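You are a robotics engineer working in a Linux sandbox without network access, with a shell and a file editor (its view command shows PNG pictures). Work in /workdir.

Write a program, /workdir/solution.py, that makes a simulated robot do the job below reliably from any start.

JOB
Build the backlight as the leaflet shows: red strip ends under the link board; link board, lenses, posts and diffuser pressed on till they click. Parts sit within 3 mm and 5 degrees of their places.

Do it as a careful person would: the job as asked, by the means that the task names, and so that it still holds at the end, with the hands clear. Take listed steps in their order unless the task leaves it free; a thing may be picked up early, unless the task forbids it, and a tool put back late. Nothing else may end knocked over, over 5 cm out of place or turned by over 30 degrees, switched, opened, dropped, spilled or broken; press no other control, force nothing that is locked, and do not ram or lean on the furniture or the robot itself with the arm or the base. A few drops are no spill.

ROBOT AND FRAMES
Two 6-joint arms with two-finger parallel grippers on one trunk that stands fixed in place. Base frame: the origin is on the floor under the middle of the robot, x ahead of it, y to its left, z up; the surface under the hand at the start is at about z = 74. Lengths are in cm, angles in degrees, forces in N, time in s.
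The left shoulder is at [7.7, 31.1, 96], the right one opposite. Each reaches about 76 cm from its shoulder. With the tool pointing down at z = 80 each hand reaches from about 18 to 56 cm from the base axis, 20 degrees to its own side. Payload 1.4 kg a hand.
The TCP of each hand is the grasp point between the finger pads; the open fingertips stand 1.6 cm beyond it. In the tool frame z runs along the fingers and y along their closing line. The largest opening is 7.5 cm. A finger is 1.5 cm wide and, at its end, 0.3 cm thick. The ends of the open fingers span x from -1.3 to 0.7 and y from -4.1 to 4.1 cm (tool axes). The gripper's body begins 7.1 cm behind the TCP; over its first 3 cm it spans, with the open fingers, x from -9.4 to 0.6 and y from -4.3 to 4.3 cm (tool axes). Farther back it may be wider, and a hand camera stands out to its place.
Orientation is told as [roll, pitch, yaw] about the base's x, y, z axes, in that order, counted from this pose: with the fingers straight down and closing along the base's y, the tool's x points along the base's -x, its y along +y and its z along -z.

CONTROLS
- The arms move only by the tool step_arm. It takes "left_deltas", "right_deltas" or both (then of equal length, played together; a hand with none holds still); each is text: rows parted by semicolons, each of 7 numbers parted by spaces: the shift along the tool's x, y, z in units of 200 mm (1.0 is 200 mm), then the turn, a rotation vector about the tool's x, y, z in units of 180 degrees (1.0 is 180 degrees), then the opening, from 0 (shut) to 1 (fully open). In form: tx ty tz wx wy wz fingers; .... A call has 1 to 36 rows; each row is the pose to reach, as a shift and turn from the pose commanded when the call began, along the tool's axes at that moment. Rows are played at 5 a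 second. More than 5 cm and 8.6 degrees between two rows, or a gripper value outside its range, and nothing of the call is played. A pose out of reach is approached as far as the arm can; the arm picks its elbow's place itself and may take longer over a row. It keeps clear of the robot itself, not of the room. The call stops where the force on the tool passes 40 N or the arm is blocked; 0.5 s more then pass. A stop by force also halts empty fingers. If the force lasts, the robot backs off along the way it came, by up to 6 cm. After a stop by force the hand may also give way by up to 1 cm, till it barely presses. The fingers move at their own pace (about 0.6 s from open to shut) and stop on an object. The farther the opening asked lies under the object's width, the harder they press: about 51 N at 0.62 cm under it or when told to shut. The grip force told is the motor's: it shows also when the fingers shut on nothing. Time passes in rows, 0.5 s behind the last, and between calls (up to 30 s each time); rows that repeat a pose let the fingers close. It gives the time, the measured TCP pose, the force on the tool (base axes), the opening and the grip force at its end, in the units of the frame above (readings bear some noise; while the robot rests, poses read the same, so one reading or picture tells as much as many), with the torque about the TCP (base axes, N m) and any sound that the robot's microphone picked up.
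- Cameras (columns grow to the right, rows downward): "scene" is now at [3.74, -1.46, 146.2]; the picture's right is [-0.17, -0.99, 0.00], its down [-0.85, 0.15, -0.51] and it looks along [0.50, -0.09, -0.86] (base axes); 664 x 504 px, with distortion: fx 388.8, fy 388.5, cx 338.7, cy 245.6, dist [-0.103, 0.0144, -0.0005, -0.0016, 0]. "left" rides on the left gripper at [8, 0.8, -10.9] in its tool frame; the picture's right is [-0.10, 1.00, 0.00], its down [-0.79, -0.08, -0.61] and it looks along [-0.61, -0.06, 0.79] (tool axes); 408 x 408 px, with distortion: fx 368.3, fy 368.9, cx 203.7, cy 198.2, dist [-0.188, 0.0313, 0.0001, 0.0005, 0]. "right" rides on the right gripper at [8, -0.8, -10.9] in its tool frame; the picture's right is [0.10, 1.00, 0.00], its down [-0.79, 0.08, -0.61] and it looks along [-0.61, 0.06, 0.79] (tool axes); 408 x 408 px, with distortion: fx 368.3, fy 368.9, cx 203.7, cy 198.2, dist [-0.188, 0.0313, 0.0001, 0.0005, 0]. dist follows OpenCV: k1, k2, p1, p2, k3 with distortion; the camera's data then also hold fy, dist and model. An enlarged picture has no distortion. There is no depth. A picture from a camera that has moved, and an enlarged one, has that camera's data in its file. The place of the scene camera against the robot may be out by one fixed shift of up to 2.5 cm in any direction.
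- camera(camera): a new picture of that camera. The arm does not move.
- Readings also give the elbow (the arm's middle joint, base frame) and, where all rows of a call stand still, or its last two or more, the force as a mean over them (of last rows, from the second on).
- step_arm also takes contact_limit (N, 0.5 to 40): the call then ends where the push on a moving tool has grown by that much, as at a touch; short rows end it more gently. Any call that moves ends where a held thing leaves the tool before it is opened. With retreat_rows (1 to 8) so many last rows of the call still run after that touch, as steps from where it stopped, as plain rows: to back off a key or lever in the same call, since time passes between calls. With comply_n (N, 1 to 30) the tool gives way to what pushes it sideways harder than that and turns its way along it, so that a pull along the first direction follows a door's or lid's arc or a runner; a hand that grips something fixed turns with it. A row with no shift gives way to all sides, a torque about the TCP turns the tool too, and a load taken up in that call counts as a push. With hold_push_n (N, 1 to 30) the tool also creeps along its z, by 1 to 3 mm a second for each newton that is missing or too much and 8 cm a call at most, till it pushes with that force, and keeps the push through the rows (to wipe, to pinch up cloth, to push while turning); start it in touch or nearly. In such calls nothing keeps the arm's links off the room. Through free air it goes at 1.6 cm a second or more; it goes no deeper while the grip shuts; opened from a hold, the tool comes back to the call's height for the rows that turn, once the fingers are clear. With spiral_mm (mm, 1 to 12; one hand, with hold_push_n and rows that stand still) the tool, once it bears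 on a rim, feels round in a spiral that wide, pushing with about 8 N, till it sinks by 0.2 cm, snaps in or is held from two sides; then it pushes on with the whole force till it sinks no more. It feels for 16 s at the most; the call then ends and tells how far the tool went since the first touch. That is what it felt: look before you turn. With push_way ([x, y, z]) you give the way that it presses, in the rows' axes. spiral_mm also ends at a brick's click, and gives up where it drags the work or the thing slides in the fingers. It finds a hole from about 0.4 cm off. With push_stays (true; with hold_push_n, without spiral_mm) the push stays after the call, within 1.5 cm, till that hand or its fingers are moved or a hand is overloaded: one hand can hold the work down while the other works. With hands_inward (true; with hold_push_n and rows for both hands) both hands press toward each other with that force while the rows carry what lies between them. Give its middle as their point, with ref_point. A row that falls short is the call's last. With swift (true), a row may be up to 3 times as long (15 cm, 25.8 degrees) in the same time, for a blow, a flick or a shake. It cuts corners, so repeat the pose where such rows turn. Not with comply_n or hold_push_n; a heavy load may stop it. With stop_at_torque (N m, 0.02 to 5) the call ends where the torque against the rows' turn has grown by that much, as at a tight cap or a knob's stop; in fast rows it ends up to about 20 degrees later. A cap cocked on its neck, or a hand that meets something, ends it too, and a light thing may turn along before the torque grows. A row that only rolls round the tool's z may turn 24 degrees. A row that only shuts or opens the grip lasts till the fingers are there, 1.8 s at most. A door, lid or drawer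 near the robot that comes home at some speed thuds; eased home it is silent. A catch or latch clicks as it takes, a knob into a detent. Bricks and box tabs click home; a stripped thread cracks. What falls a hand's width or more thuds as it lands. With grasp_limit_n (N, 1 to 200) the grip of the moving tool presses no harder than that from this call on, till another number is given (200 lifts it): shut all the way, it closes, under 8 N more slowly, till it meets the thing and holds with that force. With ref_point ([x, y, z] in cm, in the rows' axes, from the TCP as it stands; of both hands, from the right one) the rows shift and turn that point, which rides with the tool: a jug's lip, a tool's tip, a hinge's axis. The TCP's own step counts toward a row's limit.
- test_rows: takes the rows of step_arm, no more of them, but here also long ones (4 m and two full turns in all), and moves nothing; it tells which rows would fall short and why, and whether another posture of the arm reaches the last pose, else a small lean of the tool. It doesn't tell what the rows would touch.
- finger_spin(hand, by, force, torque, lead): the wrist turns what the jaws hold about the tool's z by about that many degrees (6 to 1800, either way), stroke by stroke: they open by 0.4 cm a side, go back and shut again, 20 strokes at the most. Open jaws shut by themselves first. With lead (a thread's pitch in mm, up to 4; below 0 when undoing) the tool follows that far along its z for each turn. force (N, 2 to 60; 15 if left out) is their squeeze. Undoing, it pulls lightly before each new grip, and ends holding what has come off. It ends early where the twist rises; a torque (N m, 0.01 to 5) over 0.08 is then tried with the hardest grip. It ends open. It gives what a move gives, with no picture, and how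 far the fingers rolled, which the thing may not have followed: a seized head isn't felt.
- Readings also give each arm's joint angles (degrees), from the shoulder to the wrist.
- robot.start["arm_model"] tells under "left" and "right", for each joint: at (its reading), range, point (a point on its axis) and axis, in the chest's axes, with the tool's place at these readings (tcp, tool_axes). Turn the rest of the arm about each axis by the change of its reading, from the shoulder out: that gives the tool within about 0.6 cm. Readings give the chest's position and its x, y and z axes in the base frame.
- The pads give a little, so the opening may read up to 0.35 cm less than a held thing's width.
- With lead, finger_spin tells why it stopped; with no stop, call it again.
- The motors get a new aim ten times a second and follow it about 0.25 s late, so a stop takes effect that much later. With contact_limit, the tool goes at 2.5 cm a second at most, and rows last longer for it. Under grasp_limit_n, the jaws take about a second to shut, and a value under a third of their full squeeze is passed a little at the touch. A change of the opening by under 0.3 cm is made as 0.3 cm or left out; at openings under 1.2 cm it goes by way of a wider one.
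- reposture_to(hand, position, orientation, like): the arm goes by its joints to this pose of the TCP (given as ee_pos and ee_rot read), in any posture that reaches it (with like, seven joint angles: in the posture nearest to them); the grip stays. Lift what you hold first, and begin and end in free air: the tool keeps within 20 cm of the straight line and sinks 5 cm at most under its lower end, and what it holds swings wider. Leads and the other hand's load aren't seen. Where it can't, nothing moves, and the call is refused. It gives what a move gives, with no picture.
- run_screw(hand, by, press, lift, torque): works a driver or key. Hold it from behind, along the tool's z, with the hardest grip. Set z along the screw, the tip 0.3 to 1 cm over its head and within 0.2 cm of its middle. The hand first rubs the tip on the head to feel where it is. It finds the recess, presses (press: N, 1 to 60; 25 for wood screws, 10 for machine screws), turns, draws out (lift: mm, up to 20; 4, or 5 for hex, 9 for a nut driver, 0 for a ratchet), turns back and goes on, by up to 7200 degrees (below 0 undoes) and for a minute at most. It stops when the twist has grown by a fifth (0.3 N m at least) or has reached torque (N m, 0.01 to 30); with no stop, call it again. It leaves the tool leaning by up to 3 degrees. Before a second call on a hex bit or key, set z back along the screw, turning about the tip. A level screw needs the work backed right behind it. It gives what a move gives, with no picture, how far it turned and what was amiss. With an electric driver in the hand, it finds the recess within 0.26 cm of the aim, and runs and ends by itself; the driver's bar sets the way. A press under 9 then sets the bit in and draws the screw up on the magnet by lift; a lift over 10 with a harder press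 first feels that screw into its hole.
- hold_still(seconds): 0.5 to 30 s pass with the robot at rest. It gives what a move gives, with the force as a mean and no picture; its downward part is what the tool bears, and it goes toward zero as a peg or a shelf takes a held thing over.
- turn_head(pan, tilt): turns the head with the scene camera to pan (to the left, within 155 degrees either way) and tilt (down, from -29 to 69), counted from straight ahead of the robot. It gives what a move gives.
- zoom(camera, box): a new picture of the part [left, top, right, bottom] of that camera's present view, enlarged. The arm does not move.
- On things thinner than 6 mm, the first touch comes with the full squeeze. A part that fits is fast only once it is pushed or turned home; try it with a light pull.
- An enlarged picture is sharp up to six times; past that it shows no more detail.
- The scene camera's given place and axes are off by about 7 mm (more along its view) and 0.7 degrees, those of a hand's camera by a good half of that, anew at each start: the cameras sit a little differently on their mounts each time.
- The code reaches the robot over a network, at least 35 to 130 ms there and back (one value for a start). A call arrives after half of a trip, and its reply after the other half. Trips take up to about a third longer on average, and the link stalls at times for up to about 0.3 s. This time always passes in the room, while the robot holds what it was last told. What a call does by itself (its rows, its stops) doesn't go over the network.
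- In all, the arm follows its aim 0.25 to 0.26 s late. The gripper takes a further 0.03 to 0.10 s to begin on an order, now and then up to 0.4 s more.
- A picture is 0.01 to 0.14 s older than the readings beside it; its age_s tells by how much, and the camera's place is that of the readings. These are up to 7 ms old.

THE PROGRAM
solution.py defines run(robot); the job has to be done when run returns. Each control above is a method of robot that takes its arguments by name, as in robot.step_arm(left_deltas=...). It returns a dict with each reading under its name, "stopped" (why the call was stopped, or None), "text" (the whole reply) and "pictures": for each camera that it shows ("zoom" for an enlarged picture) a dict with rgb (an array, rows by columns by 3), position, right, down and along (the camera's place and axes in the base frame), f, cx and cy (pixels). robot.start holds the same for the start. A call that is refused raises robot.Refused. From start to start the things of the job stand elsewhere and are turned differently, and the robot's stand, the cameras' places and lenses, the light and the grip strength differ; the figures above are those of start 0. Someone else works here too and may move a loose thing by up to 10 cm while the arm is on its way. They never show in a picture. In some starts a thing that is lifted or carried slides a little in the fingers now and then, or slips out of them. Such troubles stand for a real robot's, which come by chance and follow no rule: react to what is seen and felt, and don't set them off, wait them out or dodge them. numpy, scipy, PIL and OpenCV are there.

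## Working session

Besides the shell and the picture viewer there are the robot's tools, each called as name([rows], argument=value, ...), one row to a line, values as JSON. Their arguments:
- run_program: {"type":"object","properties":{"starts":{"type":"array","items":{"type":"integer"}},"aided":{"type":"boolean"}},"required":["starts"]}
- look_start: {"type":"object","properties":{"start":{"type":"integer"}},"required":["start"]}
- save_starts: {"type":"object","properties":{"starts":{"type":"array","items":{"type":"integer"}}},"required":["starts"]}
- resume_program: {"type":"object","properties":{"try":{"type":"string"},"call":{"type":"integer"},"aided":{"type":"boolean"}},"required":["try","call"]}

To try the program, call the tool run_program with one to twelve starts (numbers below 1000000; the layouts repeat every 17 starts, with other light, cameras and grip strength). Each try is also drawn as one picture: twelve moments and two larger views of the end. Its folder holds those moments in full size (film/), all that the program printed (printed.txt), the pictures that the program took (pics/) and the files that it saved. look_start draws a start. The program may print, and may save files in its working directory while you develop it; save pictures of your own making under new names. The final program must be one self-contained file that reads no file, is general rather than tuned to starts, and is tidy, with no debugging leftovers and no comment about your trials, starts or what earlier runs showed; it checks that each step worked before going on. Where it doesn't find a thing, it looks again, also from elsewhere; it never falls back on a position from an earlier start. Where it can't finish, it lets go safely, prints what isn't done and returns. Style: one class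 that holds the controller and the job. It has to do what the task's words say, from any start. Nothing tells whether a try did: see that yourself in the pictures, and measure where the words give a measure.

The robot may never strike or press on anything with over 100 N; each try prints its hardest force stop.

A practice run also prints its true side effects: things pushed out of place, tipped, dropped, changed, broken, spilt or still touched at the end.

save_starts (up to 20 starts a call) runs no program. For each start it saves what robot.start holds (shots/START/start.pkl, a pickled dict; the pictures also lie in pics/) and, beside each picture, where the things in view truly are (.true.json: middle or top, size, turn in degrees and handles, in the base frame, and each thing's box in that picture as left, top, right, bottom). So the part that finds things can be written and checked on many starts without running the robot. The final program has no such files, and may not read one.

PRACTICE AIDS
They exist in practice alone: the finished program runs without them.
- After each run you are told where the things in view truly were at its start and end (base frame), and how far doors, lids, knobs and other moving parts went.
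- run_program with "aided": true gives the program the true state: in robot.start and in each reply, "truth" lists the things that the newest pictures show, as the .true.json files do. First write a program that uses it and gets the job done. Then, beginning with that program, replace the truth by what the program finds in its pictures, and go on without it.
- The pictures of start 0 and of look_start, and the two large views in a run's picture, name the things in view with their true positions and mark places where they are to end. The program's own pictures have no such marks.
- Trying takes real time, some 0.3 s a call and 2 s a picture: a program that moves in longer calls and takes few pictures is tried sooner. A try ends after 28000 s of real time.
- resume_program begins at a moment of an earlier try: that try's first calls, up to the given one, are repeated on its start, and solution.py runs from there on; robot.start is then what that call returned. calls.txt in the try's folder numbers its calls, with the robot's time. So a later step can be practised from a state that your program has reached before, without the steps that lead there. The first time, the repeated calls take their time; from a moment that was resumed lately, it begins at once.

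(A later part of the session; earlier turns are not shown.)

```bash
cd /workdir; sed -n 900,1330p solution.py
```

```text
TILES = [[u, v, u + 224, v + 170] for v in (100, 250) for u in (30, 235, 440)]    # of the scene camera's view


class Backlight:
    """Controller and job. One Kalman filter holds the errors of arms and cameras and the poses of all parts."""

    def __init__(self, robot):
        self.robot = robot
        self.reply = robot.start
        self.clicks = 0
        self.covariance = np.zeros((0, 0))
        self.nodes, self.numbers = [], itertools.count()
        self.head = self.pan = None
        self.ground = np.full(MAP_SIZE, TABLE, np.float32)
        self.bare, self.beyond = np.zeros((2, *MAP_SIZE), bool)
        self.arms = {hand: self.new_arm(hand) for hand in SIDE}
        self.seats = seats()
        self.setbacks, self.mishaps, self.detour = [], 0, DETOUR
        self.rolls = itertools.cycle((0, 70, -70))
        self.up_to_date = self.oriented = self.closed = False

    def note(self, text):
        print(f"{self.reply['time_s']:4.0f} s  {text}")

    def call(self, control, **arguments):
        """Calls a control of the robot, keeps its readings and listens for clicks."""
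        try:
            reply = getattr(self.robot, control)(**arguments)
        except self.robot.Refused as refusal:
            raise RuntimeError(f"{control} was refused: {refusal}") from refusal
        heard = str(reply.get("heard"))
        self.clicks += ("snap" in heard or "click" in heard) - ("pop" in heard)
        if "left_ee_pos" in reply:
            self.reply = reply
        return reply

    def attempt(self, step, *arguments):
        """Tries a step and notes what goes wrong in it. Tells whether it went through."""
        try:
            step(*arguments)
        except MISHAPS as mishap:
            self.note(mishap)
            return False
        return True

    # ------------------------------------------------------------ what is known

    def new_node(self, kind, covariance, **fields):
        old, size = len(self.covariance), len(covariance)
        self.covariance = np.pad(self.covariance, (0, size))
        self.covariance[old:, old:] = covariance
        node = Record(number=next(self.numbers), kind=kind, slots=np.arange(old, old + size), **fields)
        self.nodes.append(node)
        return node

    def new_thing(self, kind, local, spread, parent=None):
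        return self.new_node(kind, np.diag(np.square(spread)), local=local, parent=parent)

    def new_arm(self, hand):
        tool = self.read_tool(hand)
        joints = solve_joints(hand, tool)
        base = self.new_thing("base", pose(shoulder(hand)), BASE_SPREAD)
        arm = self.new_node("arm", np.diag(JOINT_ERROR_SPREAD.ravel() ** 2), hand=hand, parent=base, joints=joints,
                            aim=joints, aim_known=True, errors=JOINT_ERROR_MEAN.copy(), slack=np.zeros(6),
                            trail=TRAIL.copy(), opening=FULL_OPENING, grasp=None)
        arm.lens = prepare(self.robot.start["pictures"][hand])
        arm.mount = inverse(tool) @ arm.lens.told
        arm.camera = self.new_thing("camera", arm.mount, [0.3] * 3 + [0.35] * 3, arm)
        return arm

    def forget(self, node):
        keep = np.setdiff1d(np.arange(len(self.covariance)), node.slots)
        self.covariance = self.covariance[np.ix_(keep, keep)]
        self.nodes.remove(node)
        for other in self.nodes:
            other.slots = np.searchsorted(keep, other.slots)

    def loosen(self, node, spread):
        self.covariance[node.slots, node.slots] += np.square(spread)

    def reattach(self, thing, parent, where, spread):
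        """Gives a thing a new parent and a pose (in the base frame) that owes nothing to earlier pictures."""
        thing.parent, thing.local = parent, inverse(self.where(parent)) @ where
        self.covariance[thing.slots, :] = self.covariance[:, thing.slots] = 0
        self.loosen(thing, spread)

    def tie(self, thing, witness):
        """A thing on the table whose place was told by a camera or a hand shares that one's error."""
        point = thing.local[:3, 3]
        sight = point - self.where(witness)[:3, 3] if witness.kind == "camera" else Z
        rows = self.sensitivity(witness, point)
        rows[:3] -= np.outer(sight / sight[2], rows[2])
        rows[3:5] = 0
        shared = rows @ self.covariance
        self.covariance[thing.slots, :] += shared
        self.covariance[:, thing.slots] += shared.T
        self.covariance[np.ix_(thing.slots, thing.slots)] += shared @ rows.T

    def error_terms(self, arm, joints):
        return np.array([np.ones(6), weight_torques(arm.hand, joints), arm.slack, np.ones(6)])

    def joint_errors(self, arm, joints):
        return (arm.errors * self.error_terms(arm, joints)).sum(axis=0)

    def footing(self, arm):
        """Takes the arm's nominal poses to true ones."""
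        return arm.parent.local @ pose(-shoulder(arm.hand))

    def true_joints(self, arm, tools):
        return solve_joints(arm.hand, inverse(self.footing(arm)) @ tools)

    def motor_joints(self, arm, tool):
        """The joint readings at which the tool truly has this pose."""
        joints = self.true_joints(arm, tool)
        return joints - self.joint_errors(arm, joints)

    def where(self, node):
        if node is None:
            return np.eye(4)
        if node.kind == "arm":
            return self.footing(node) @ forward(node.hand, node.joints + self.joint_errors(node, node.joints))
        return self.where(node.parent) @ node.local

    def sensitivity(self, node, point):
        """How a node moves, as a twist about a point, with each unknown of the filter."""
        rows = np.zeros((6, len(self.covariance)))
        while node is not None:
            if node.kind == "arm":
                points, axes, _ = linkage(node.hand, node.joints + self.joint_errors(node, node.joints))
                columns = twist_columns(axes, carry(self.footing(node), points), point)
                rows[:, node.slots] = np.hstack([columns * term for term in self.error_terms(node, node.joints)])
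            else:
                axes = self.where(node.parent)[:3, :3]
                rows[:3, node.slots[:3]] = axes
                rows[:, node.slots[3:]] = twist_columns(axes.T, self.where(node)[:3, 3], point)
            node = node.parent
        return rows

    def absorb(self, fit):
        self.loosen(fit.node, fit.doubt)
        gain = self.covariance @ fit.sensitivity.T @ np.linalg.inv(np.eye(6) + fit.information @ fit.spread)
        change = gain @ fit.pull
        self.covariance -= gain @ fit.information @ fit.sensitivity @ self.covariance
        self.covariance = (self.covariance + self.covariance.T) / 2
        for node in self.nodes:
            own = change[node.slots]
            if node.kind == "arm":
                node.errors += own.reshape(4, 6)
                continue
            if node.kind in ROUND:    # a turn about its own axis can't be seen
                own[3:] -= node.local[:3, 2] * (own[3:] @ node.local[:3, 2])
            node.local = nudged(node.local, own)

    # ------------------------------------------------------------ looking

    def things(self, *kinds):
        return [node for node in self.nodes if node.kind in (kinds or SHAPES)]

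    def fingers(self, arm, nearer=0.0):
        half = self.reply[arm.hand + "_width"] / 2 - nearer
        return [(FINGERS[side], self.where(arm) @ pose(side * half * Y)) for side in (1, -1)]

    def robot_shapes(self, camera):
        """The shapes of the robot that may hide something from a camera."""
        found = [(PLATE, np.eye(4))]
        if camera is not self.head:
            return found + self.fingers(camera.parent, 0.04) + [(PALM, self.where(camera.parent))]
        for arm in self.arms.values():
            points = carry(self.footing(arm), linkage(arm.hand, arm.joints)[0])
            found += [(limb, pose(a, swing(Z, b - a))) for limb, a, b in zip(LIMBS, points[1:], points[2:])]
            found += self.fingers(arm) + [(GRIPPER, self.where(arm))]
        return found

    def screens(self, picture, node):
        """The shapes that may stand between the camera and a thing."""
        eye, found = self.where(picture.camera)[:3, 3], self.robot_shapes(picture.camera)
        sight = unit(self.where(node)[:3, 3] - eye)
        for thing in self.things():
            body, where = SHAPES[thing.kind], self.where(thing)
            if thing is not node and norm(np.cross(where[:3, 3] - eye, sight)) < body.radius + SHAPES[node.kind].radius:
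                found.append((body, where))
        return found

    def compare(self, picture, node, doubt=0, body=None, where=None):
        """Matches a node with a picture; doubt is a spread added to its own for this search."""
        finger = body is not None
        body, where = (body, where) if finger else (SHAPES[node.kind], self.where(node))
        camera = self.where(picture.camera) @ picture.turned
        if not inside(picture, project(picture, carry(inverse(camera) @ where, body.edges[::5, :3]))).any():
            return None
        rows = self.sensitivity(node, where[:3, 3]) - self.sensitivity(picture.camera, where[:3, 3])
        doubt = np.zeros(len(node.slots)) + doubt
        own = rows[:, node.slots] * doubt
        spread = rows @ self.covariance @ rows.T + own @ own.T + np.diag([0.015] * 3 + [0.06] * 3) ** 2
        fit = match(picture, camera, body, where, spread, [] if finger else self.screens(picture, node))
        if fit:
            fit.node, fit.doubt, fit.sensitivity, fit.spread = node, doubt, rows, spread
            plausible = {"lens": right_way_up, "strip": right_way_round}.get(node.kind)
            if plausible and node.parent is None and not plausible(picture, camera, nudged(where, fit.twist)):
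                fit.share *= 0.6
            if node.kind == "board":    # its shaded sides seldom show
                fit.share *= 1.15
            if node.kind == "post" and node.parent is None and self.within("diffuser", where[:3, 3]):
                fit.share *= 1.2    # white on white, its outline is faint
        return fit

    def observe(self, picture, node, doubt=0, least=0.62, **finger):
        """Takes in what a picture shows of a node. Tells whether it is there, or None where it is out of sight."""
        fit = self.compare(picture, node, doubt, **finger)
        if not fit or fit.count < 24:
            return None
        if fit.share < least or fit.surprise > 30:
            return False
        self.absorb(fit)
        return True

    def snap(self, arm, point=None, half=95):
        """A picture of a hand's camera: its whole view, or enlarged round a point."""
        if point is None:
            picture = self.call("camera", camera=arm.hand)["pictures"][arm.hand]
        else:
            pixel = project(arm.lens, carry(inverse(self.where(arm.camera)), point))
            pixel = np.clip(pixel, half, arm.lens.size - 1 - half).astype(int).tolist()
            box_ = [middle + side * half for side in (-1, 1) for middle in pixel]
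            picture = self.call("zoom", camera=arm.hand, box=box_)["pictures"]["zoom"]
        picture = prepare(picture)
        picture.camera, picture.turned = arm.camera, np.eye(4)
        return picture

    def take_in(self, picture, but=None):
        """Observes the things in a picture, the large ones first, and drops small ones that are plainly not there."""
        for thing in sorted(self.things(), key=lambda thing: (thing is not self.pan, -SHAPES[thing.kind].radius)):
            if thing is not but and self.observe(picture, thing) is False and thing.kind in ROUND and not thing.parent:
                if self.observe(picture, thing, ASTRAY, least=0.7) is False:
                    self.forget(thing)
                    self.up_to_date &= self.missing(thing.kind) <= 0

    def look_at(self, arm, thing, point=None, half=95):
        """Takes in a new picture, with one thing last. Tells whether that one is there, or None."""
        picture = self.snap(arm, point, half)
        self.take_in(picture, thing)
        return picture, self.observe(picture, thing)

    # ------------------------------------------------------------ moving

    def read_tool(self, hand):
        turn = Rotation.from_euler("xyz", self.reply[hand + "_ee_rot"], degrees=True).as_matrix()
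        return pose(self.reply[hand + "_ee_pos"], turn @ DOWN)

    def track(self, arm, joints):
        """Takes new joint readings: backlash is taken up, and the drifting errors lose their memory."""
        change = joints - arm.joints
        arm.joints, arm.slack = joints, np.clip(arm.slack - change / 0.2, -1, 1)
        kept = np.exp(-np.minimum(abs(change), 0.5) / 3 - norm(change) / 40)
        slots = arm.slots[-6:]
        arm.errors[-1] *= kept
        self.covariance[slots, :] *= kept[:, None]
        self.covariance[:, slots] *= kept
        self.covariance[slots, slots] += (1 - kept ** 2) * JOINT_ERROR_SPREAD[-1] ** 2

    def play(self, arm, path):
        """Plays joint aims, one to a row."""
        for first in range(0, len(path), 36):
            rows, back = path[first:first + 36], inverse(forward(arm.hand, arm.aim))
            steps = [back @ forward(arm.hand, joints) for joints in rows]
            numbers = [(*step[:3, 3] / 20, *spin_of(step) / 180, arm.opening / FULL_OPENING) for step in steps]
            text = ";".join(" ".join(f"{number:.6f}" for number in row) for row in numbers)
            reply = self.call("step_arm", **{arm.hand + "_deltas": text})
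            joints = solve_joints(arm.hand, self.read_tool(arm.hand))
            if len(rows) > 1:
                self.track(arm, joints - rows[-1] + rows[-2])
            self.track(arm, joints)
            arm.aim = rows[-1]
            if reply["stopped"]:    # both arms then aim at where they are
                for each in self.arms.values():
                    each.aim, each.aim_known = each.joints, False
                raise RuntimeError(f"the {arm.hand} arm stopped: {reply['stopped']}")
            short = re.search(r"out of reach[^\n]*?rows? (\d+)", reply["text"])
            if short:    # that row was the last one played
                arm.aim, arm.aim_known = rows[int(short[1]) - 1], False
                raise RuntimeError(f"a pose is out of the {arm.hand} arm's reach")

    def rows_along(self, arm, corners, pace=1.0):
        """Rows along a line of joint aims, easing in and out."""
        corners = np.array([arm.aim, *corners])
        tools = [forward(arm.hand, joints) for joints in corners]
        lengths = [max(norm(b[:3, 3] - a[:3, 3]) / 4.2, norm(spin_of(inverse(a) @ b)) / 7.4, abs(step).max() / 9, 1e-6)
                   for a, b, step in zip(tools, tools[1:], np.diff(corners, axis=0))]
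        along = np.r_[0, np.cumsum(lengths)] / pace
        count = int(np.ceil(along[-1] + min(2, 3 * along[-1])))
        speeds = np.minimum(1, 0.35 * np.minimum(np.arange(count) + 1, count - np.arange(count)))
        while speeds.sum() < along[-1] and count > 1:
            speeds = np.insert(speeds, len(speeds) // 2, 1)
        marks = np.cumsum(speeds) / speeds.sum() * along[-1]
        return list(np.array([np.interp(marks, along, column) for column in corners.T]).T)

    def lag(self, arm):
        return norm(twist_to(forward(arm.hand, arm.aim), forward(arm.hand, arm.joints))[:3])

    def drawn_in(self, arm, tool):
        """A pose in free air, brought a little nearer to the shoulder if it would stretch the arm."""
        back = unit((shoulder(arm.hand) - tool[:3, 3]) * (1, 1, 0))
        tools = np.array([shifted(tool, length * back) for length in np.arange(0, 3, 0.1)])
        return tools[np.minimum(self.true_joints(arm, tools)[:, 2], STRETCHED).argmax()]

    def reach(self, arm, goal, via=(), pace=1.0, free=True):
        """Brings the joint readings to a goal, aiming past it by what each joint trails."""
        before, last_leg = arm.joints, goal - (via[-1] if len(via) else arm.joints)
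        way = (last_leg > 0).astype(int)
        ahead = arm.trail[way, range(6)]
        aim = np.where(abs(last_leg) > 0.04, goal + np.sign(last_leg) * ahead, goal if len(via) else arm.aim)
        rows = self.rows_along(arm, np.clip([*via, aim], JOINT_LOW + 0.3, JOINT_HIGH - 0.3), pace)
        self.play(arm, rows + rows[-1:])
        if free and (abs(arm.aim - arm.joints).max() > 4 or self.lag(arm) > 2.4 or goal[2] < STRETCHED + 6):
            self.play(arm, rows[-1:] * 14)    # a nearly stretched arm comes to rest late
            if self.lag(arm) > 2.8:
                arm.aim, arm.aim_known = arm.joints, False
                raise RuntimeError(f"the {arm.hand} arm does not follow its aim")
        if free and not len(via):
            slid = (arm.joints - before) * np.sign(last_leg) > 0.08
            surplus = np.clip((arm.aim - arm.joints) * np.sign(last_leg), -0.3, TRAIL[0] + 0.7) - ahead
            stuck = 0.6 * np.maximum(surplus, 0) * (abs(last_leg) > 0.04)
            arm.trail[way, range(6)] += np.where(slid, 0.3 * surplus, stuck)

    def glide(self, arm, tool, pace=0.6, free=True):
        """A straight move of the tool to a true pose; a free one gives way to the robot's plate."""
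        start, points = self.where(arm), self.bulk(arm)
        twist = twist_to(tool, start)
        tools = np.array([nudged(start, twist * part) for part in np.linspace(0, 1, 13)])
        if free and overreach(tools[1:], points).max() > 0.3:
            tools = skirting(tools, points)
        else:
            tools = tools[::12 // min(int(norm(twist[:3]) / 3) + 1, 4)]
        *via, goal = (self.motor_joints(arm, step) for step in tools[1:])
        self.reach(arm, goal, via, pace, free)

    def bulk(self, arm):
        """Points round a hand and what it holds, in the tool's frame."""
        if not arm.grasp:
            return hand_points(arm.opening)
        thing = arm.grasp.thing
        return np.vstack([hand_points(arm.grasp.width), carry(thing.local, SHAPES[thing.kind].points)])

    def travel(self, arm, tool):
        """Up, across and down to a true pose, round the robot's plate and the tall things."""
        self.attempt(self.regain_aim, arm)
        points = self.bulk(arm)
        tool = self.drawn_in(arm, shifted(tool, overreach(tool, points, LEEWAY) * X))
        start, goal = self.true_joints(arm, np.array([self.where(arm), tool]))
        count = int(abs(goal - start).max() / 6) + 1
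        step = twist_to(tool, self.where(arm))
        if norm(step * (1, 1, 0, 0.2, 0.2, 0.2)) < 2:
            return self.glide(arm, tool) if norm(step) > 0.01 else None
        tools = self.footing(arm) @ [forward(arm.hand, joints) for joints in np.linspace(start, goal, count + 1)]
        tools[:, 2, 3] = np.linspace(tools[0, 2, 3], tools[-1, 2, 3], count + 1)
        lifts = np.maximum(CRUISE - carry_each(tools, points)[..., 2].min(axis=1), 0)
        tools[:, 2, 3] += lifts
        ways, bends = unit((CLEAR_SPOT - tools[:, :3, 3]) * (1, 0.5, 0)), np.zeros(count + 1)
        for _ in range(14):
            bends[1:-1] += (clearance(self.ground, shifted(tools, ways * bends[:, None]), points) < 0)[1:-1]
        bends[1:-1] = np.max([bends[1:-1] + 1.5 * (bends[1:-1] > 0), bends[:-2] - 1, bends[2:] - 1], axis=0)
        tools = skirting(shifted(tools, ways * bends[:, None]), points, 2)
        via = [self.motor_joints(arm, self.drawn_in(arm, step)) for step in tools]
        return self.reach(arm, self.motor_joints(arm, tool), via[int(lifts[0] < 0.3):len(via) - int(lifts[-1] < 0.3)])

    def park(self, arm):
        """Takes a hand out of the way of the other one and of the scene camera."""
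        now, goal = self.where(arm), PARKED[arm.hand]
        if arm.grasp:
            turn = heading(ASIDE[arm.hand] - shoulder(arm.hand)) - SIDE[arm.hand] * arm.joints[0]
            goal = pose(ASIDE[arm.hand], spin(turn * Z) @ now[:3, :3])
        if norm(goal[:3, 3] - now[:3, 3]) > 4:
            self.travel(arm, goal)

    def park_both(self):
        for arm in self.arms.values():
            self.park(arm)

    def go(self, arm, tool):
        """Travels to a true pose, with the other hand out of the way."""
        for other in self.arms.values():
            if other is not arm:
                self.park(other)
        self.travel(arm, tool)

    def regain_aim(self, arm):
        """After a stop the robot's own aim is unknown; a move by joints, in free air, sets it anew."""
        if not arm.aim_known:
            joints = np.clip(arm.joints, JOINT_LOW + 2, JOINT_HIGH - 2)
            tool = self.drawn_in(arm, shifted(forward(arm.hand, joints), 0.5 * Z))
            tool = shifted(tool, overreach(tool, self.bulk(arm), 2) * X)
            turn = Rotation.from_matrix(tool[:3, :3] @ DOWN).as_euler("xyz", degrees=True)
            self.call("reposture_to", hand=arm.hand, position=tool[:3, 3].tolist(), orientation=turn.tolist(),
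                      like=list(self.reply[arm.hand + "_joint angles"]))
            arm.aim, arm.aim_known = solve_joints(arm.hand, tool), True
            self.track(arm, solve_joints(arm.hand, self.read_tool(arm.hand)))

    def grip(self, arm, opening, rows=4):
        arm.opening = float(np.clip(opening, 0, FULL_OPENING))
        self.play(arm, [arm.aim] * rows)
        return self.reply[arm.hand + "_width"]

    def levers(self, arm, point):
        points, axes, _ = linkage(arm.hand, arm.joints + self.joint_errors(arm, arm.joints))
        return twist_columns(axes, carry(self.footing(arm), points), point)

    def trim(self, arm, point, miss, drop=0.0):
        """Takes out a small level miss of a point by the wrist alone, while the shoulder may lower it."""
        levers = self.levers(arm, point)
        rows = levers[[0, 1, 5], 3:] * [[1], [1], [0.1]]
        change = np.linalg.solve(rows.T @ rows + 1e-4 * np.eye(3), rows.T @ (miss[0], miss[1], 0.1 * miss[5]))
        self.reach(arm, arm.joints + np.r_[0, -drop / levers[2, 1], 0, change], pace=0.4 if drop else 1, free=not drop)

    def lowered(self, arm, where, drop):
        """Where a pose that rides with the hand gets to when the shoulder alone lowers it."""
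        lever = self.levers(arm, where[:3, 3])[:, 1]
        return nudged(where, -drop * lever / lever[2])

    def loaded(self, arm, force):
        return bends(arm.hand, arm.joints + self.joint_errors(arm, arm.joints), force)

    def push(self, arm, force, rows=3):
        path = self.rows_along(arm, [arm.joints + self.loaded(arm, force)], 0.5)
        self.play(arm, path + path[-1:] * rows)

    # ------------------------------------------------------------ finding things

    def loose(self, *kinds):
        return [thing for thing in self.things(*kinds) if thing.parent is None]

    def missing(self, kind):
```

```bash
cd /workdir; sed -n 1330,1760p solution.py
```

```text
    def missing(self, kind):
        return COUNT[kind] - len(self.things(kind))

    def within(self, kind, point):
        """Whether a point lies over the pan or over the loose diffuser."""
        return any((abs(carry(inverse(self.where(thing)), point)[:2]) < (14, 9)).all() for thing in self.loose(kind))

    def heights(self, *but):
        """A map of how high things stand on the table."""
        heights = self.ground.copy()
        for thing in self.things():
            if thing not in but and thing.parent not in self.arms.values():
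                stamp(heights, SHAPES[thing.kind], self.where(thing))
        return heights

    def lens_of(self, picture):
        return self.where(picture.camera) @ picture.turned

    def spot(self, plan, pixels, height):
        """The points at a height that pixels of a plan show."""
        camera = self.lens_of(plan)
        rays = np.insert((pixels - plan.centre) / plan.focal, 2, 1, axis=-1) @ camera[:3, :3].T
        return camera[:3, 3] + rays * (height - camera[2, 3]) / rays[..., 2:]

    def table_spots(self, plan):
        return self.spot(plan, np.dstack(np.meshgrid(*map(np.arange, plan.size))), TABLE)

    def covered(self, plan, things, swell=0.0, shapes=()):
        """The pixels of a plan that some things, or other shapes, cover."""
        mask, view = np.zeros(plan.size[::-1], np.uint8), inverse(self.lens_of(plan))
        for body, where in [*shapes, *((SHAPES[thing.kind], self.where(thing)) for thing in things)]:
            paint(mask, plan, body, view @ where, swell / plan.cell)
        return mask > 0

    def plan_of(self, pictures, camera, low, high, cell):
        plan = from_above(pictures, self.where(camera), low, high, cell)
        plan.camera = camera
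        plan.seen &= ~self.covered(plan, (), 0.1, self.robot_shapes(camera))
        return plan

    def rests(self, plan, kind, pixel, anchor, axes, heights):
        """Guesses at a part, turned about like this, whose anchor point shows at a pixel: kind, pose and spread."""
        body, level = SHAPES[kind], TABLE + 0.5
        for _ in range(2):
            start = pose(self.spot(plan, pixel, level) - axes @ anchor, axes)
            level = carry(settle(body, start, heights), anchor)[2]
        poses = []
        nudges = [(0.3 * way, 0) for way in (0 * X, X, -X, Y, -Y)] + [(0, -4), (0, 3)] * (kind == "strip")
        for shift, balance in nudges:
            where = settle(body, shifted(start, shift), heights, balance)
            where = shifted(where, self.spot(plan, pixel, carry(where, anchor)[2]) - carry(where, anchor))
            if all(abs(carry(where, body.corners) - carry(other, body.corners))[:, 2].max() > 0.15 for other in poses):
                poses.append(where)
        reach = np.maximum(abs((body.corners - body.middle) @ axes.T).max(axis=0), 0.9)
        for where in poses:
            slant = np.ptp(body.corners @ (where[2, :3] - axes[2]))
            play = (0.03 if level < TABLE + 0.9 else 0.08) if slant < 0.15 else 0.3 if len(poses) > 1 else 0.08
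            aside = 0.3 + 0.2 * max(slant - 0.5, 0)
            angles = np.degrees([*(0.6 * play / reach[1::-1]), aside / reach.max()])
            yield kind, where, np.r_[aside, aside, play, angles]

    def posit(self, plan, guess):
        """Enters a guess among the things. The pan is never entered twice: it is moved, with all that sits in it."""
        kind, where, spread = guess
        thing = self.pan if kind == "pan" and self.pan else self.new_thing(kind, where, spread)
        self.reattach(thing, None, where, spread)
        self.tie(thing, plan.camera)
        return thing

    def adopt(self, plan, guesses, least, enough=0.9):
        """Matches guesses with a plan, and keeps the best if that much of its outline is found."""
        best = None
        for guess in guesses:
            thing = self.posit(plan, guess)
            fit = self.compare(plan, thing)
            if thing is not self.pan:
                self.forget(thing)
            merit = fit.share - 0.004 * fit.surprise if fit and fit.count >= 24 else 0
            merit -= 0.14 * (guess[0] == "lens" and abs(guess[1][2, 2]) < 0.5)    # a lens seldom lies on its side
            if merit > least:
                best, least = guess, merit
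            if merit > enough:
                break
        if best is None:
            return None
        thing = self.posit(plan, best)
        self.observe(plan, thing, least=0)
        return thing

    def large_guesses(self, plan, kind, pixel, yaw):
        height = PATTERNS[kind][0]
        if kind in ("pan", "mat", "rack"):
            place = self.spot(plan, pixel, TABLE + height) - height * Z
            for turn in (yaw, yaw + 180) if kind == "pan" else (yaw,):
                yield kind, pose(place, spin(turn * Z)), np.array([0.6, 0.6, 0.02, 0.08, 0.08, 2])
            return
        heights = self.heights(*self.loose("lens", "post"))
        for roll in (0, 90, -90, 180) if kind == "board" else (0,):
            yield from self.rests(plan, kind, pixel, height * Z, spin(yaw * Z) @ spin(roll * Y), heights)

    def find_large(self, plan, kind):
        """Looks for one more thing of a kind by its pattern of colours."""
        known = self.loose(kind) + [seat.thing for seat in self.seats if seat.thing]
        free = plan.seen & (table_top(plan)[1] if kind == "pan" else ~self.covered(plan, known, 0.2))
        masks = {name: mask & free for name, mask in colours(plan.rgb).items()}
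        masks["wood"] = cv2.morphologyEx(np.uint8(masks["wood"]), cv2.MORPH_TOPHAT, disc(2.5 / plan.cell))    # bars
        for score, pixel, yaw in pattern_peaks(masks, plan.seen, plan.cell, PATTERNS[kind][1], 4, 6):
            if score > 0.2:
                guesses = self.large_guesses(plan, kind, pixel, yaw)
                thing = self.adopt(plan, guesses, 0.55 if kind == "rack" else 0.6, 0.9 + (kind == "pan"))
                if thing:
                    return thing
        return None

    def small_guesses(self, plan, blot, heights):
        """Ways in which a lens or a post may lie at a pale blot, the likeliest first."""
        sizes, ways = np.linalg.eigh(np.cov(blot.T))
        yaw = heading(ways[:, 1] * (1, -1))
        posts = [("post", yaw, 90), ("post", yaw + 180, 90), ("post", 0, 0)]
        if self.within("diffuser", self.spot(plan, blot.mean(axis=0), TABLE + 1.5)):    # it can only have fallen there
            posts = [("post", yaw + turn, 90) for turn in (0, 180, 25, 205, -25, 155)]
        lenses = [("lens", 0, 0), ("lens", 0, 180), ("lens", yaw + 90, 90), ("lens", yaw - 90, 90)]
        for kind, turn, tilt in lenses + posts if sizes[1] < 1.9 * sizes[0] else posts + lenses:
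            if self.missing(kind) > -2 and any(seat.kind == kind and not seat.thing for seat in self.seats):
                axes = spin(turn * Z) @ spin(tilt * Y)
                yield from self.rests(plan, kind, blot.mean(axis=0), SHAPES[kind].middle, axes, heights)

    def pale_spots(self, plan):
        """The pixels of a plan that may show a lens or a post which is not on the list."""
        red, _, blue = cv2.split(cv2.GaussianBlur(plan.rgb, (0, 0), 0.08 / plan.cell))
        free = plan.seen & ~self.covered(plan, self.things("board", "lens", "post") + self.loose("strip"), 0.2)
        square, bright = np.ones((int(2.6 / plan.cell) | 1,) * 2, np.uint8), free & (red > 115)
        pale = cv2.morphologyEx(red, cv2.MORPH_TOPHAT, square) > 45
        strips, sheet = (self.covered(plan, self.things(kind), 0.2) for kind in ("strip", "diffuser"))
        floor = self.covered(plan, (), 0, [(PAN_MOUTH, self.where(self.pan))]) & free & ~strips
        if floor.any():
            pale[floor] = blue[floor] > 1.13 * np.percentile(blue[floor], 65)
        for white in (strips & bright, sheet & bright):    # on a white part a lens shows by its tint
            if white.any():
                tint = blue[white] / red[white]
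                pale[white] = tint > 1.09 * np.median(tint)
        if self.oriented and self.missing("post") > 0:    # and a post by its shade
            sheet = self.covered(plan, (), 0, [(SHEET, self.where(thing)) for thing in self.loose("diffuser")])
            pale |= sheet & (cv2.morphologyEx(red, cv2.MORPH_BLACKHAT, square) > 14)
        pale &= bright & colours(plan.rgb)["plain"] & ~height_at(self.beyond, self.table_spots(plan))
        pale = cv2.morphologyEx(pale.astype(np.uint8), cv2.MORPH_OPEN, disc(0.3 / plan.cell))
        return cv2.morphologyEx(pale, cv2.MORPH_CLOSE, disc(1 / plan.cell))

    def find_small(self, plan):
        """Looks for lenses and posts among the pale blots of a plan."""
        pale, scale = self.pale_spots(plan), 1 / plan.cell
        heights = self.heights(*self.things("lens", "post"))
        heights = cv2.morphologyEx(heights, cv2.MORPH_OPEN, np.ones((5, 5), np.uint8))
        for _ in range(25):
            _, density, _, peak = cv2.minMaxLoc(cv2.GaussianBlur(pale.astype(np.float32), (0, 0), 0.5 * scale))
            if density < 0.55:
                break
            near = cv2.circle(np.zeros_like(pale), peak, int(2 * scale), 1, -1) & pale
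            labels = cv2.connectedComponents(near)[1]
            blot = np.argwhere(labels == labels[peak[::-1]] if labels[peak[::-1]] else near)[:, ::-1]
            guesses = self.small_guesses(plan, blot, heights) if len(blot) < 8 * scale ** 2 else ()
            thing = self.adopt(plan, guesses, 0.66)
            pale[self.covered(plan, [thing] if thing else (), 0.2)] = 0
            cv2.circle(pale, peak, int(0.9 * scale), 0, -1)

    def chart(self, plan):
        """Maps the bare table, what lies beyond it, and the tall things behind the parts."""
        blue, table = table_top(plan)
        other = plan.seen & ~blue & ~self.covered(plan, self.things(), 0.5, [(PAN_MOUTH, self.where(self.pan))])
        other = cv2.morphologyEx(other.astype(np.uint8), cv2.MORPH_OPEN, disc(2.5 / plan.cell))
        other = cv2.morphologyEx(other, cv2.MORPH_CLOSE, np.ones((int(4 / plan.cell) | 1,) * 2, np.uint8)) > 0
        spots = self.table_spots(plan)
        tall = other & ((spots[..., 0] > 52) | (spots[..., 1] > 46))
        floor = cv2.dilate(np.uint8(colours(plan.rgb)["light"] & plan.seen & ~table), disc(1 / plan.cell)) > 0
        cells = np.dstack([*(MAP_CORNER[:, None, None] + CELL * np.indices(MAP_SIZE)), np.full(MAP_SIZE, TABLE)])
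        pixels = np.clip(project(plan, carry(inverse(self.lens_of(plan)), cells)), 0, plan.size - 1).astype(int)
        self.bare, self.beyond, tall = (mask[pixels[..., 1], pixels[..., 0]]
                                        for mask in (table & ~other, tall | floor | (spots[..., 0] > FARTHEST), tall))
        self.ground = np.float32(TABLE + 20 * tall)

    def overview(self):
        """A plan of the whole table from the scene camera, with the hands out of the way."""
        self.park_both()
        tiles = [prepare(self.call("zoom", camera="scene", box=tile)["pictures"]["zoom"]) for tile in TILES]
        self.head = self.head or self.new_thing("camera", tiles[0].told, [1.2] * 3 + [0.5] * 3)
        return self.plan_of(tiles, self.head, (14, -78), (84, 66), 0.1)

    def find_pan(self, plan):
        """Makes sure of the pan's place. Tells whether it is new."""
        if self.pan and self.observe(plan, self.pan, (0.05, 0.05, 0, 0, 0, 0.2), least=0.72) is not False:
            return False
        before = self.pan.local if self.pan else None
        pan = self.find_large(plan, "pan")
        if not pan and before is None:
            raise RuntimeError("the pan is not in view")
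        if not pan:
            self.posit(plan, ("pan", before, (0.3, 0.3, 0.02, 0.08, 0.08, 1)))
        self.pan = pan or self.pan
        return before is None or norm(twist_to(self.pan.local, before)[:2]) > 0.3

    def survey(self):
        """Brings the list of things in line with what the scene camera shows. Tells whether the pan has moved."""
        plan = self.overview()
        moved = self.find_pan(plan)
        for thing in self.loose():
            if thing is not self.pan and self.observe(plan, thing, least=0.8) is False:
                self.forget(thing)
        for kind in ("mat", "rack", "diffuser", "strip", "board"):
            while self.missing(kind) and self.find_large(plan, kind):
                pass
        if not self.holder():
            self.chart(plan)
        self.find_small(plan)
        self.up_to_date = True
        return moved

    def viewpoint(self, arm, target, turn):
        """The easiest tool pose, rolled by a turn, from which a hand's camera looks at a point."""
        tools, costs, outward = [], [], spin(heading(target - shoulder(arm.hand)) * Z)
        for lean, side, distance in itertools.product(range(-30, 41, 10), (-20, 0, 20), (23, 28, 34)):
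            axes = outward @ spin(-lean * Y) @ spin(side * X) @ spin(turn * Z) @ DOWN
            tools.append(pose(target - axes @ (distance * SIGHT + arm.mount[:3, 3]), axes))
            costs.append(distance / 4 + (angle(axes @ SIGHT, -Z) / 25) ** 2)
        tools, points = np.array(tools), hand_points(FULL_OPENING)
        costs += self.effort(arm, tools)
        costs[(overreach(tools, points, 2) > 0) | (clearance(self.ground, tools, points) < 7)] = np.inf
        return tools[costs.argmin()] if np.isfinite(costs.min()) else None

    def rummage(self, arm, picture, target):
        """Looks for parts that are not on the list in a picture of a hand's camera."""
        plan = self.plan_of([picture], arm.camera, target[:2] - 16, target[:2] + 16, 0.07)
        for kind in ("rack", "diffuser", "strip", "board"):
            if self.missing(kind):
                self.find_large(plan, kind)
        self.find_small(plan)

    def peer(self, target, turn, thing=None):
        """Looks at a spot with the nearer hand's camera; a thing that is said to lie there is found anew."""
        arm = self.arms["left" if target[1] > 0 else "right"]
        tool = self.viewpoint(arm, target, turn)
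        if tool is not None:
            arm.opening = FULL_OPENING
            self.go(arm, tool)
            picture = self.snap(arm)
            if thing:
                self.forget(thing)
            self.take_in(picture)
            self.rummage(arm, picture, target)

    def search(self, kind):
        """Looks over the table with the hands' cameras for a part that the scene camera does not show."""
        spots = [self.where(thing)[:3, 3] for thing in self.things("rack") * (kind == "strip") + [self.pan]]
        spots += [np.array([x, y, TABLE]) for x in (24, 42, 58) for y in (-45, -25, -5, 15, 35)]
        for target, turn in itertools.product(spots, (-70, 70)):
            if not self.loose(kind):
                self.peer(target, turn)

    def calibrate(self, arm):
        """Learns an arm's errors from views of its own fingers and of the pan. Tells whether the pan was seen."""
        seen = 0
        for turn, opening in ((-60, 7.5), (60, 2), (0, 4.5)):
            tool = self.viewpoint(arm, self.where(self.pan)[:3, 3], turn)
            if tool is not None:
                arm.opening = opening
                self.go(arm, tool)
                picture = self.snap(arm)
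                for finger in range(2):
                    body, where = self.fingers(arm)[finger]
                    self.observe(picture, arm, body=body, where=where)
                if self.observe(picture, self.pan):
                    seen += 1
                    self.take_in(picture, self.pan)
        return seen > 1

    # ------------------------------------------------------------ planning

    def holder(self):
        return next((arm for arm in self.arms.values() if arm.grasp), None)

    def site(self, seat):
        """Where a part belongs; a lens follows its strip."""
        frame = self.where(seat.bearer.thing) @ inverse(seat.bearer.local) if seat.bearer else self.where(self.pan)
        return frame @ seat.local

    def effort(self, arm, tools):
        return strain(arm.hand, self.true_joints(arm, tools), tools)

    def visit_costs(self, arm, tools, heights=None, points=None):
        """The cost of coming down to each tool pose: infinite where the hand can't, or would meet something."""
        costs = self.effort(arm, tools)
        index = np.flatnonzero(np.isfinite(costs))
        barred = joint_margin(self.true_joints(arm, shifted(tools[index], APPROACH * Z))) < 0.5
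        near = tools[index, 0, 3] < PLATE_FRONT + 17
        low, close, above = (overreach(shifted(tools[index[near]], rise * Z), hand_points(2.5))
                             for rise in (-0.3, 1.5, APPROACH))
        costs[index[near]] += above
        barred[near] |= low + close > 0
        if heights is not None:
            overlap = -clearance(heights, tools[index], points)
            costs[index] += 30 * np.maximum(overlap - 0.05, 0)
            barred |= overlap > 0.25
        costs[index[barred]] = np.inf
        for failed in self.setbacks:
            apart, alike = norm(tools[:, :3, 3] - failed[:3, 3]), (tools[:, :3, :3] * failed[:3, :3]).sum(axis=1)
            costs += 3 * (apart < 9) * (alike[:, 1] ** 2 > 0.9) + 3 * (apart < 2) * (alike[:, 2] > 0.98)
        return costs

    def picks(self, thing, where):
        """The grasps that the arms can reach on a part that lies like this."""
        heights = self.heights(thing)
        found, options = grasps(thing.kind, where, heights), []
        for arm in self.arms.values() if found else ():
            costs = self.visit_costs(arm, where @ np.array([grasp.hold for grasp in found]))
            options += [Record(**vars(grasp), arm=arm, thing=thing, heights=heights, effort=grasp.cost + cost,
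                               failed=False) for grasp, cost in zip(found, costs) if np.isfinite(cost)]
        return options

    def candidates(self, kind):
        """The grasps on the loose parts of a kind; parts that lie in the pan come first."""
        options = {False: [], True: []}
        for thing in self.loose(kind):
            options[self.within("pan", self.where(thing)[:3, 3])] += self.picks(thing, self.where(thing))
        return options[True] or options[False]

    def easiest_press(self, arm, tools, costs, force):
        """Adds the cost of pressing to the costs of those tool poses that may be the best, and tells which one is."""
        least = np.inf
        for k in np.argsort(costs):
            if costs[k] < least:
                costs[k] += cramp(arm.hand, tools[k], force)
                least = min(least, costs[k])
        return costs.argmin()

    def seat_plan(self, grasp, seat):
        """The cost of taking a part to its seat with a grasp, and the best of the part's turns there."""
        ways = SYMMETRY[seat.kind]
        tools = self.site(seat) @ ways @ grasp.hold
        points = np.vstack([hand_points(grasp.width + 0.5, grasp.width), SIGHT_LINE])
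        costs = 1.5 * self.visit_costs(grasp.arm, tools, grasp.heights, points)
        costs += (np.maximum(angle(tools[:, :3, 2], -Z) - 30, 0) / 3) ** 2    # a steep lean spoils fine moves
        costs += 30 * (seat.kind == "board" and abs(grasp.hold[1, 3]) > 2.5)    # pressed at one end, it jams
        best = self.easiest_press(grasp.arm, tools, costs, PUSH[seat.kind])
        return costs[best], ways[best]

    def free_places(self, seat, heights):
        """Places where a part may be left on its way to a seat, with a cost for each."""
        heights = np.where(self.bare, heights, TABLE + 20)
        edges = cv2.morphologyEx(heights, cv2.MORPH_GRADIENT, np.ones((3, 3), np.uint8)) > 0.2
        room, inland = (cv2.distanceTransform(np.uint8(mask), cv2.DIST_L2, 3) * CELL for mask in (~edges, self.bare))
        spots = MAP_CORNER + 10 * CELL * np.argwhere(self.bare[::10, ::10])
        goal = carry(self.where(self.pan), seat.local[:3, 3])
        next_hand = min(SIDE, key=lambda hand: norm(shoulder(hand) - goal))
        costs = ((norm(spots - shoulder(next_hand)[:2]) - 38) / 9) ** 2 + np.maximum(30 - spots[:, 0], 0)
        costs += 10 / np.clip(height_at(room, spots), 1, 6) if seat.kind in ROUND else 1
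        costs += np.maximum(4 - height_at(inland, spots) / 2, 0)
        best = np.argsort(costs)[:800]
        places = shifted(np.tile(turns(30), (len(best), 1, 1)), np.repeat(np.c_[spots[best], 0 * best], 12, axis=0))
        places[:, 2, 3] = beds(seat.kind, places, heights)
        safe = np.isfinite(places[:, 2, 3])
        costs = np.repeat(costs[best], 12) + 5 * (places[:, 2, 3] > TABLE + 2)
        return Record(poses=places[safe], costs=costs[safe])

    def rest_plans(self, grasp, places, limit=np.inf):
        """Ways to set a part down from a grasp, so that it stands better or lies nearer; the best first."""
        options, points = [], np.vstack([hand_points(grasp.width + 0.8), HEEL])
        for poise in poises(grasp.thing.kind, grasp.hold, grasp.width + 0.8)[:6]:
            if poise.cost > limit:
                break
            tools, rests = places.poses @ poise.tool, places.poses @ poise.rest
            best = np.argsort(places.costs + self.visit_costs(grasp.arm, tools))[:150]
            costs = self.visit_costs(grasp.arm, tools[best], grasp.heights, points)
            options += [Record(tool=tools[k], rest=rests[k], flips=poise.flips, cost=cost)
                        for k, cost in zip(best, costs + poise.cost + places.costs[best]) if np.isfinite(cost)]
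        return sorted(options, key=lambda option: option.cost)

    def best_grasp(self, options, seat, by_stages=True):
        """The grasp that gets a part to a seat most easily, at once or by way of a resting place."""
        best, least, places = None, np.inf, {}
        options = sorted(options, key=lambda grasp: grasp.effort)
        for grasp in options:
            if grasp.effort < least:
                grasp.total = grasp.effort + self.seat_plan(grasp, seat)[0]
                best, least = (grasp, grasp.total) if grasp.total < least else (best, least)
        for grasp in options if by_stages else ():
            ahead = grasp.effort + self.detour
            if ahead < least:
                key = grasp.thing.number
                places[key] = places.get(key) or self.free_places(seat, grasp.heights)
                plans = self.rest_plans(grasp, places[key], least - ahead)
                if plans and ahead + plans[0].cost < least:
                    best = grasp
                    grasp.total = least = ahead + plans[0].cost
        return best

    def best_rest(self, grasp, seat):
        """The way to set a held part down from which it gets on best, or None."""
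        tried = []
        for plan in self.rest_plans(grasp, self.free_places(seat, grasp.heights)):
            if all(norm(twist_to(plan.rest, other.rest) * (1, 1, 1, 0.1, 0.1, 0.06)) > 3.5 for other in tried):
                onward = self.best_grasp(self.picks(grasp.thing, plan.rest), seat, plan.flips > 0)
                plan.total = plan.cost + (onward.total if onward else 100)
                tried.append(plan)
            if len(tried) >= (4 if any(other.total < 100 for other in tried) else 10):
                break
        return min(tried, key=lambda plan: plan.total, default=None)

    def drag_plans(self, thing):
        """Ways to slide a part with the closed fingertips to where it can be pinched."""
        body, where, points = SHAPES[thing.kind], self.where(thing), hand_points(0)
        heights, all_heights, middle = self.heights(thing), self.heights(), carry(where, body.middle)
        for degrees in range(0, 360, 30):
            way = spin(degrees * Z) @ X
            path = np.array([shifted(where, way * length) for length in np.linspace(0.5, DRAG, 10)])
            if clearance(heights, path, body.points).min() < -0.15 or not height_at(self.bare, middle + DRAG * way):
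                continue
            onward = min((grasp.effort for grasp in self.picks(thing, path[-1])), default=np.inf)
            rear = min(((middle - carry(where, body.corners)) @ way).max(), 5)
            for arm in self.arms.values() if np.isfinite(onward) else ():
                tools, costs = [], []
                for lean, roll, back in itertools.product(range(-30, 67, 6), range(-90, 91, 45), (1.1, 0.5, 0.1, -0.3)):
                    axes = spin(heading(middle - shoulder(arm.hand)) * Z) @ spin(-lean * Y) @ spin(roll * Z) @ DOWN
                    tip = axes @ points[(points[:24] @ axes[2]).argmin()]
                    tools.append(pose(middle - (rear + back) * way - tip, axes))
                    costs.append(onward - 8 * back)
                tools = np.array(tools)
                tools[:, 2, 3] -= np.minimum(clearance(all_heights, tools, points),
                                             clearance(heights, tools, points) - 0.25)
                costs += self.visit_costs(arm, tools)
                costs += self.visit_costs(arm, shifted(tools, DRAG * way), heights, points)
                costs[clearance(all_heights, shifted(tools, way), points) > 0.1] = np.inf
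                if np.isfinite(costs.min()):
```

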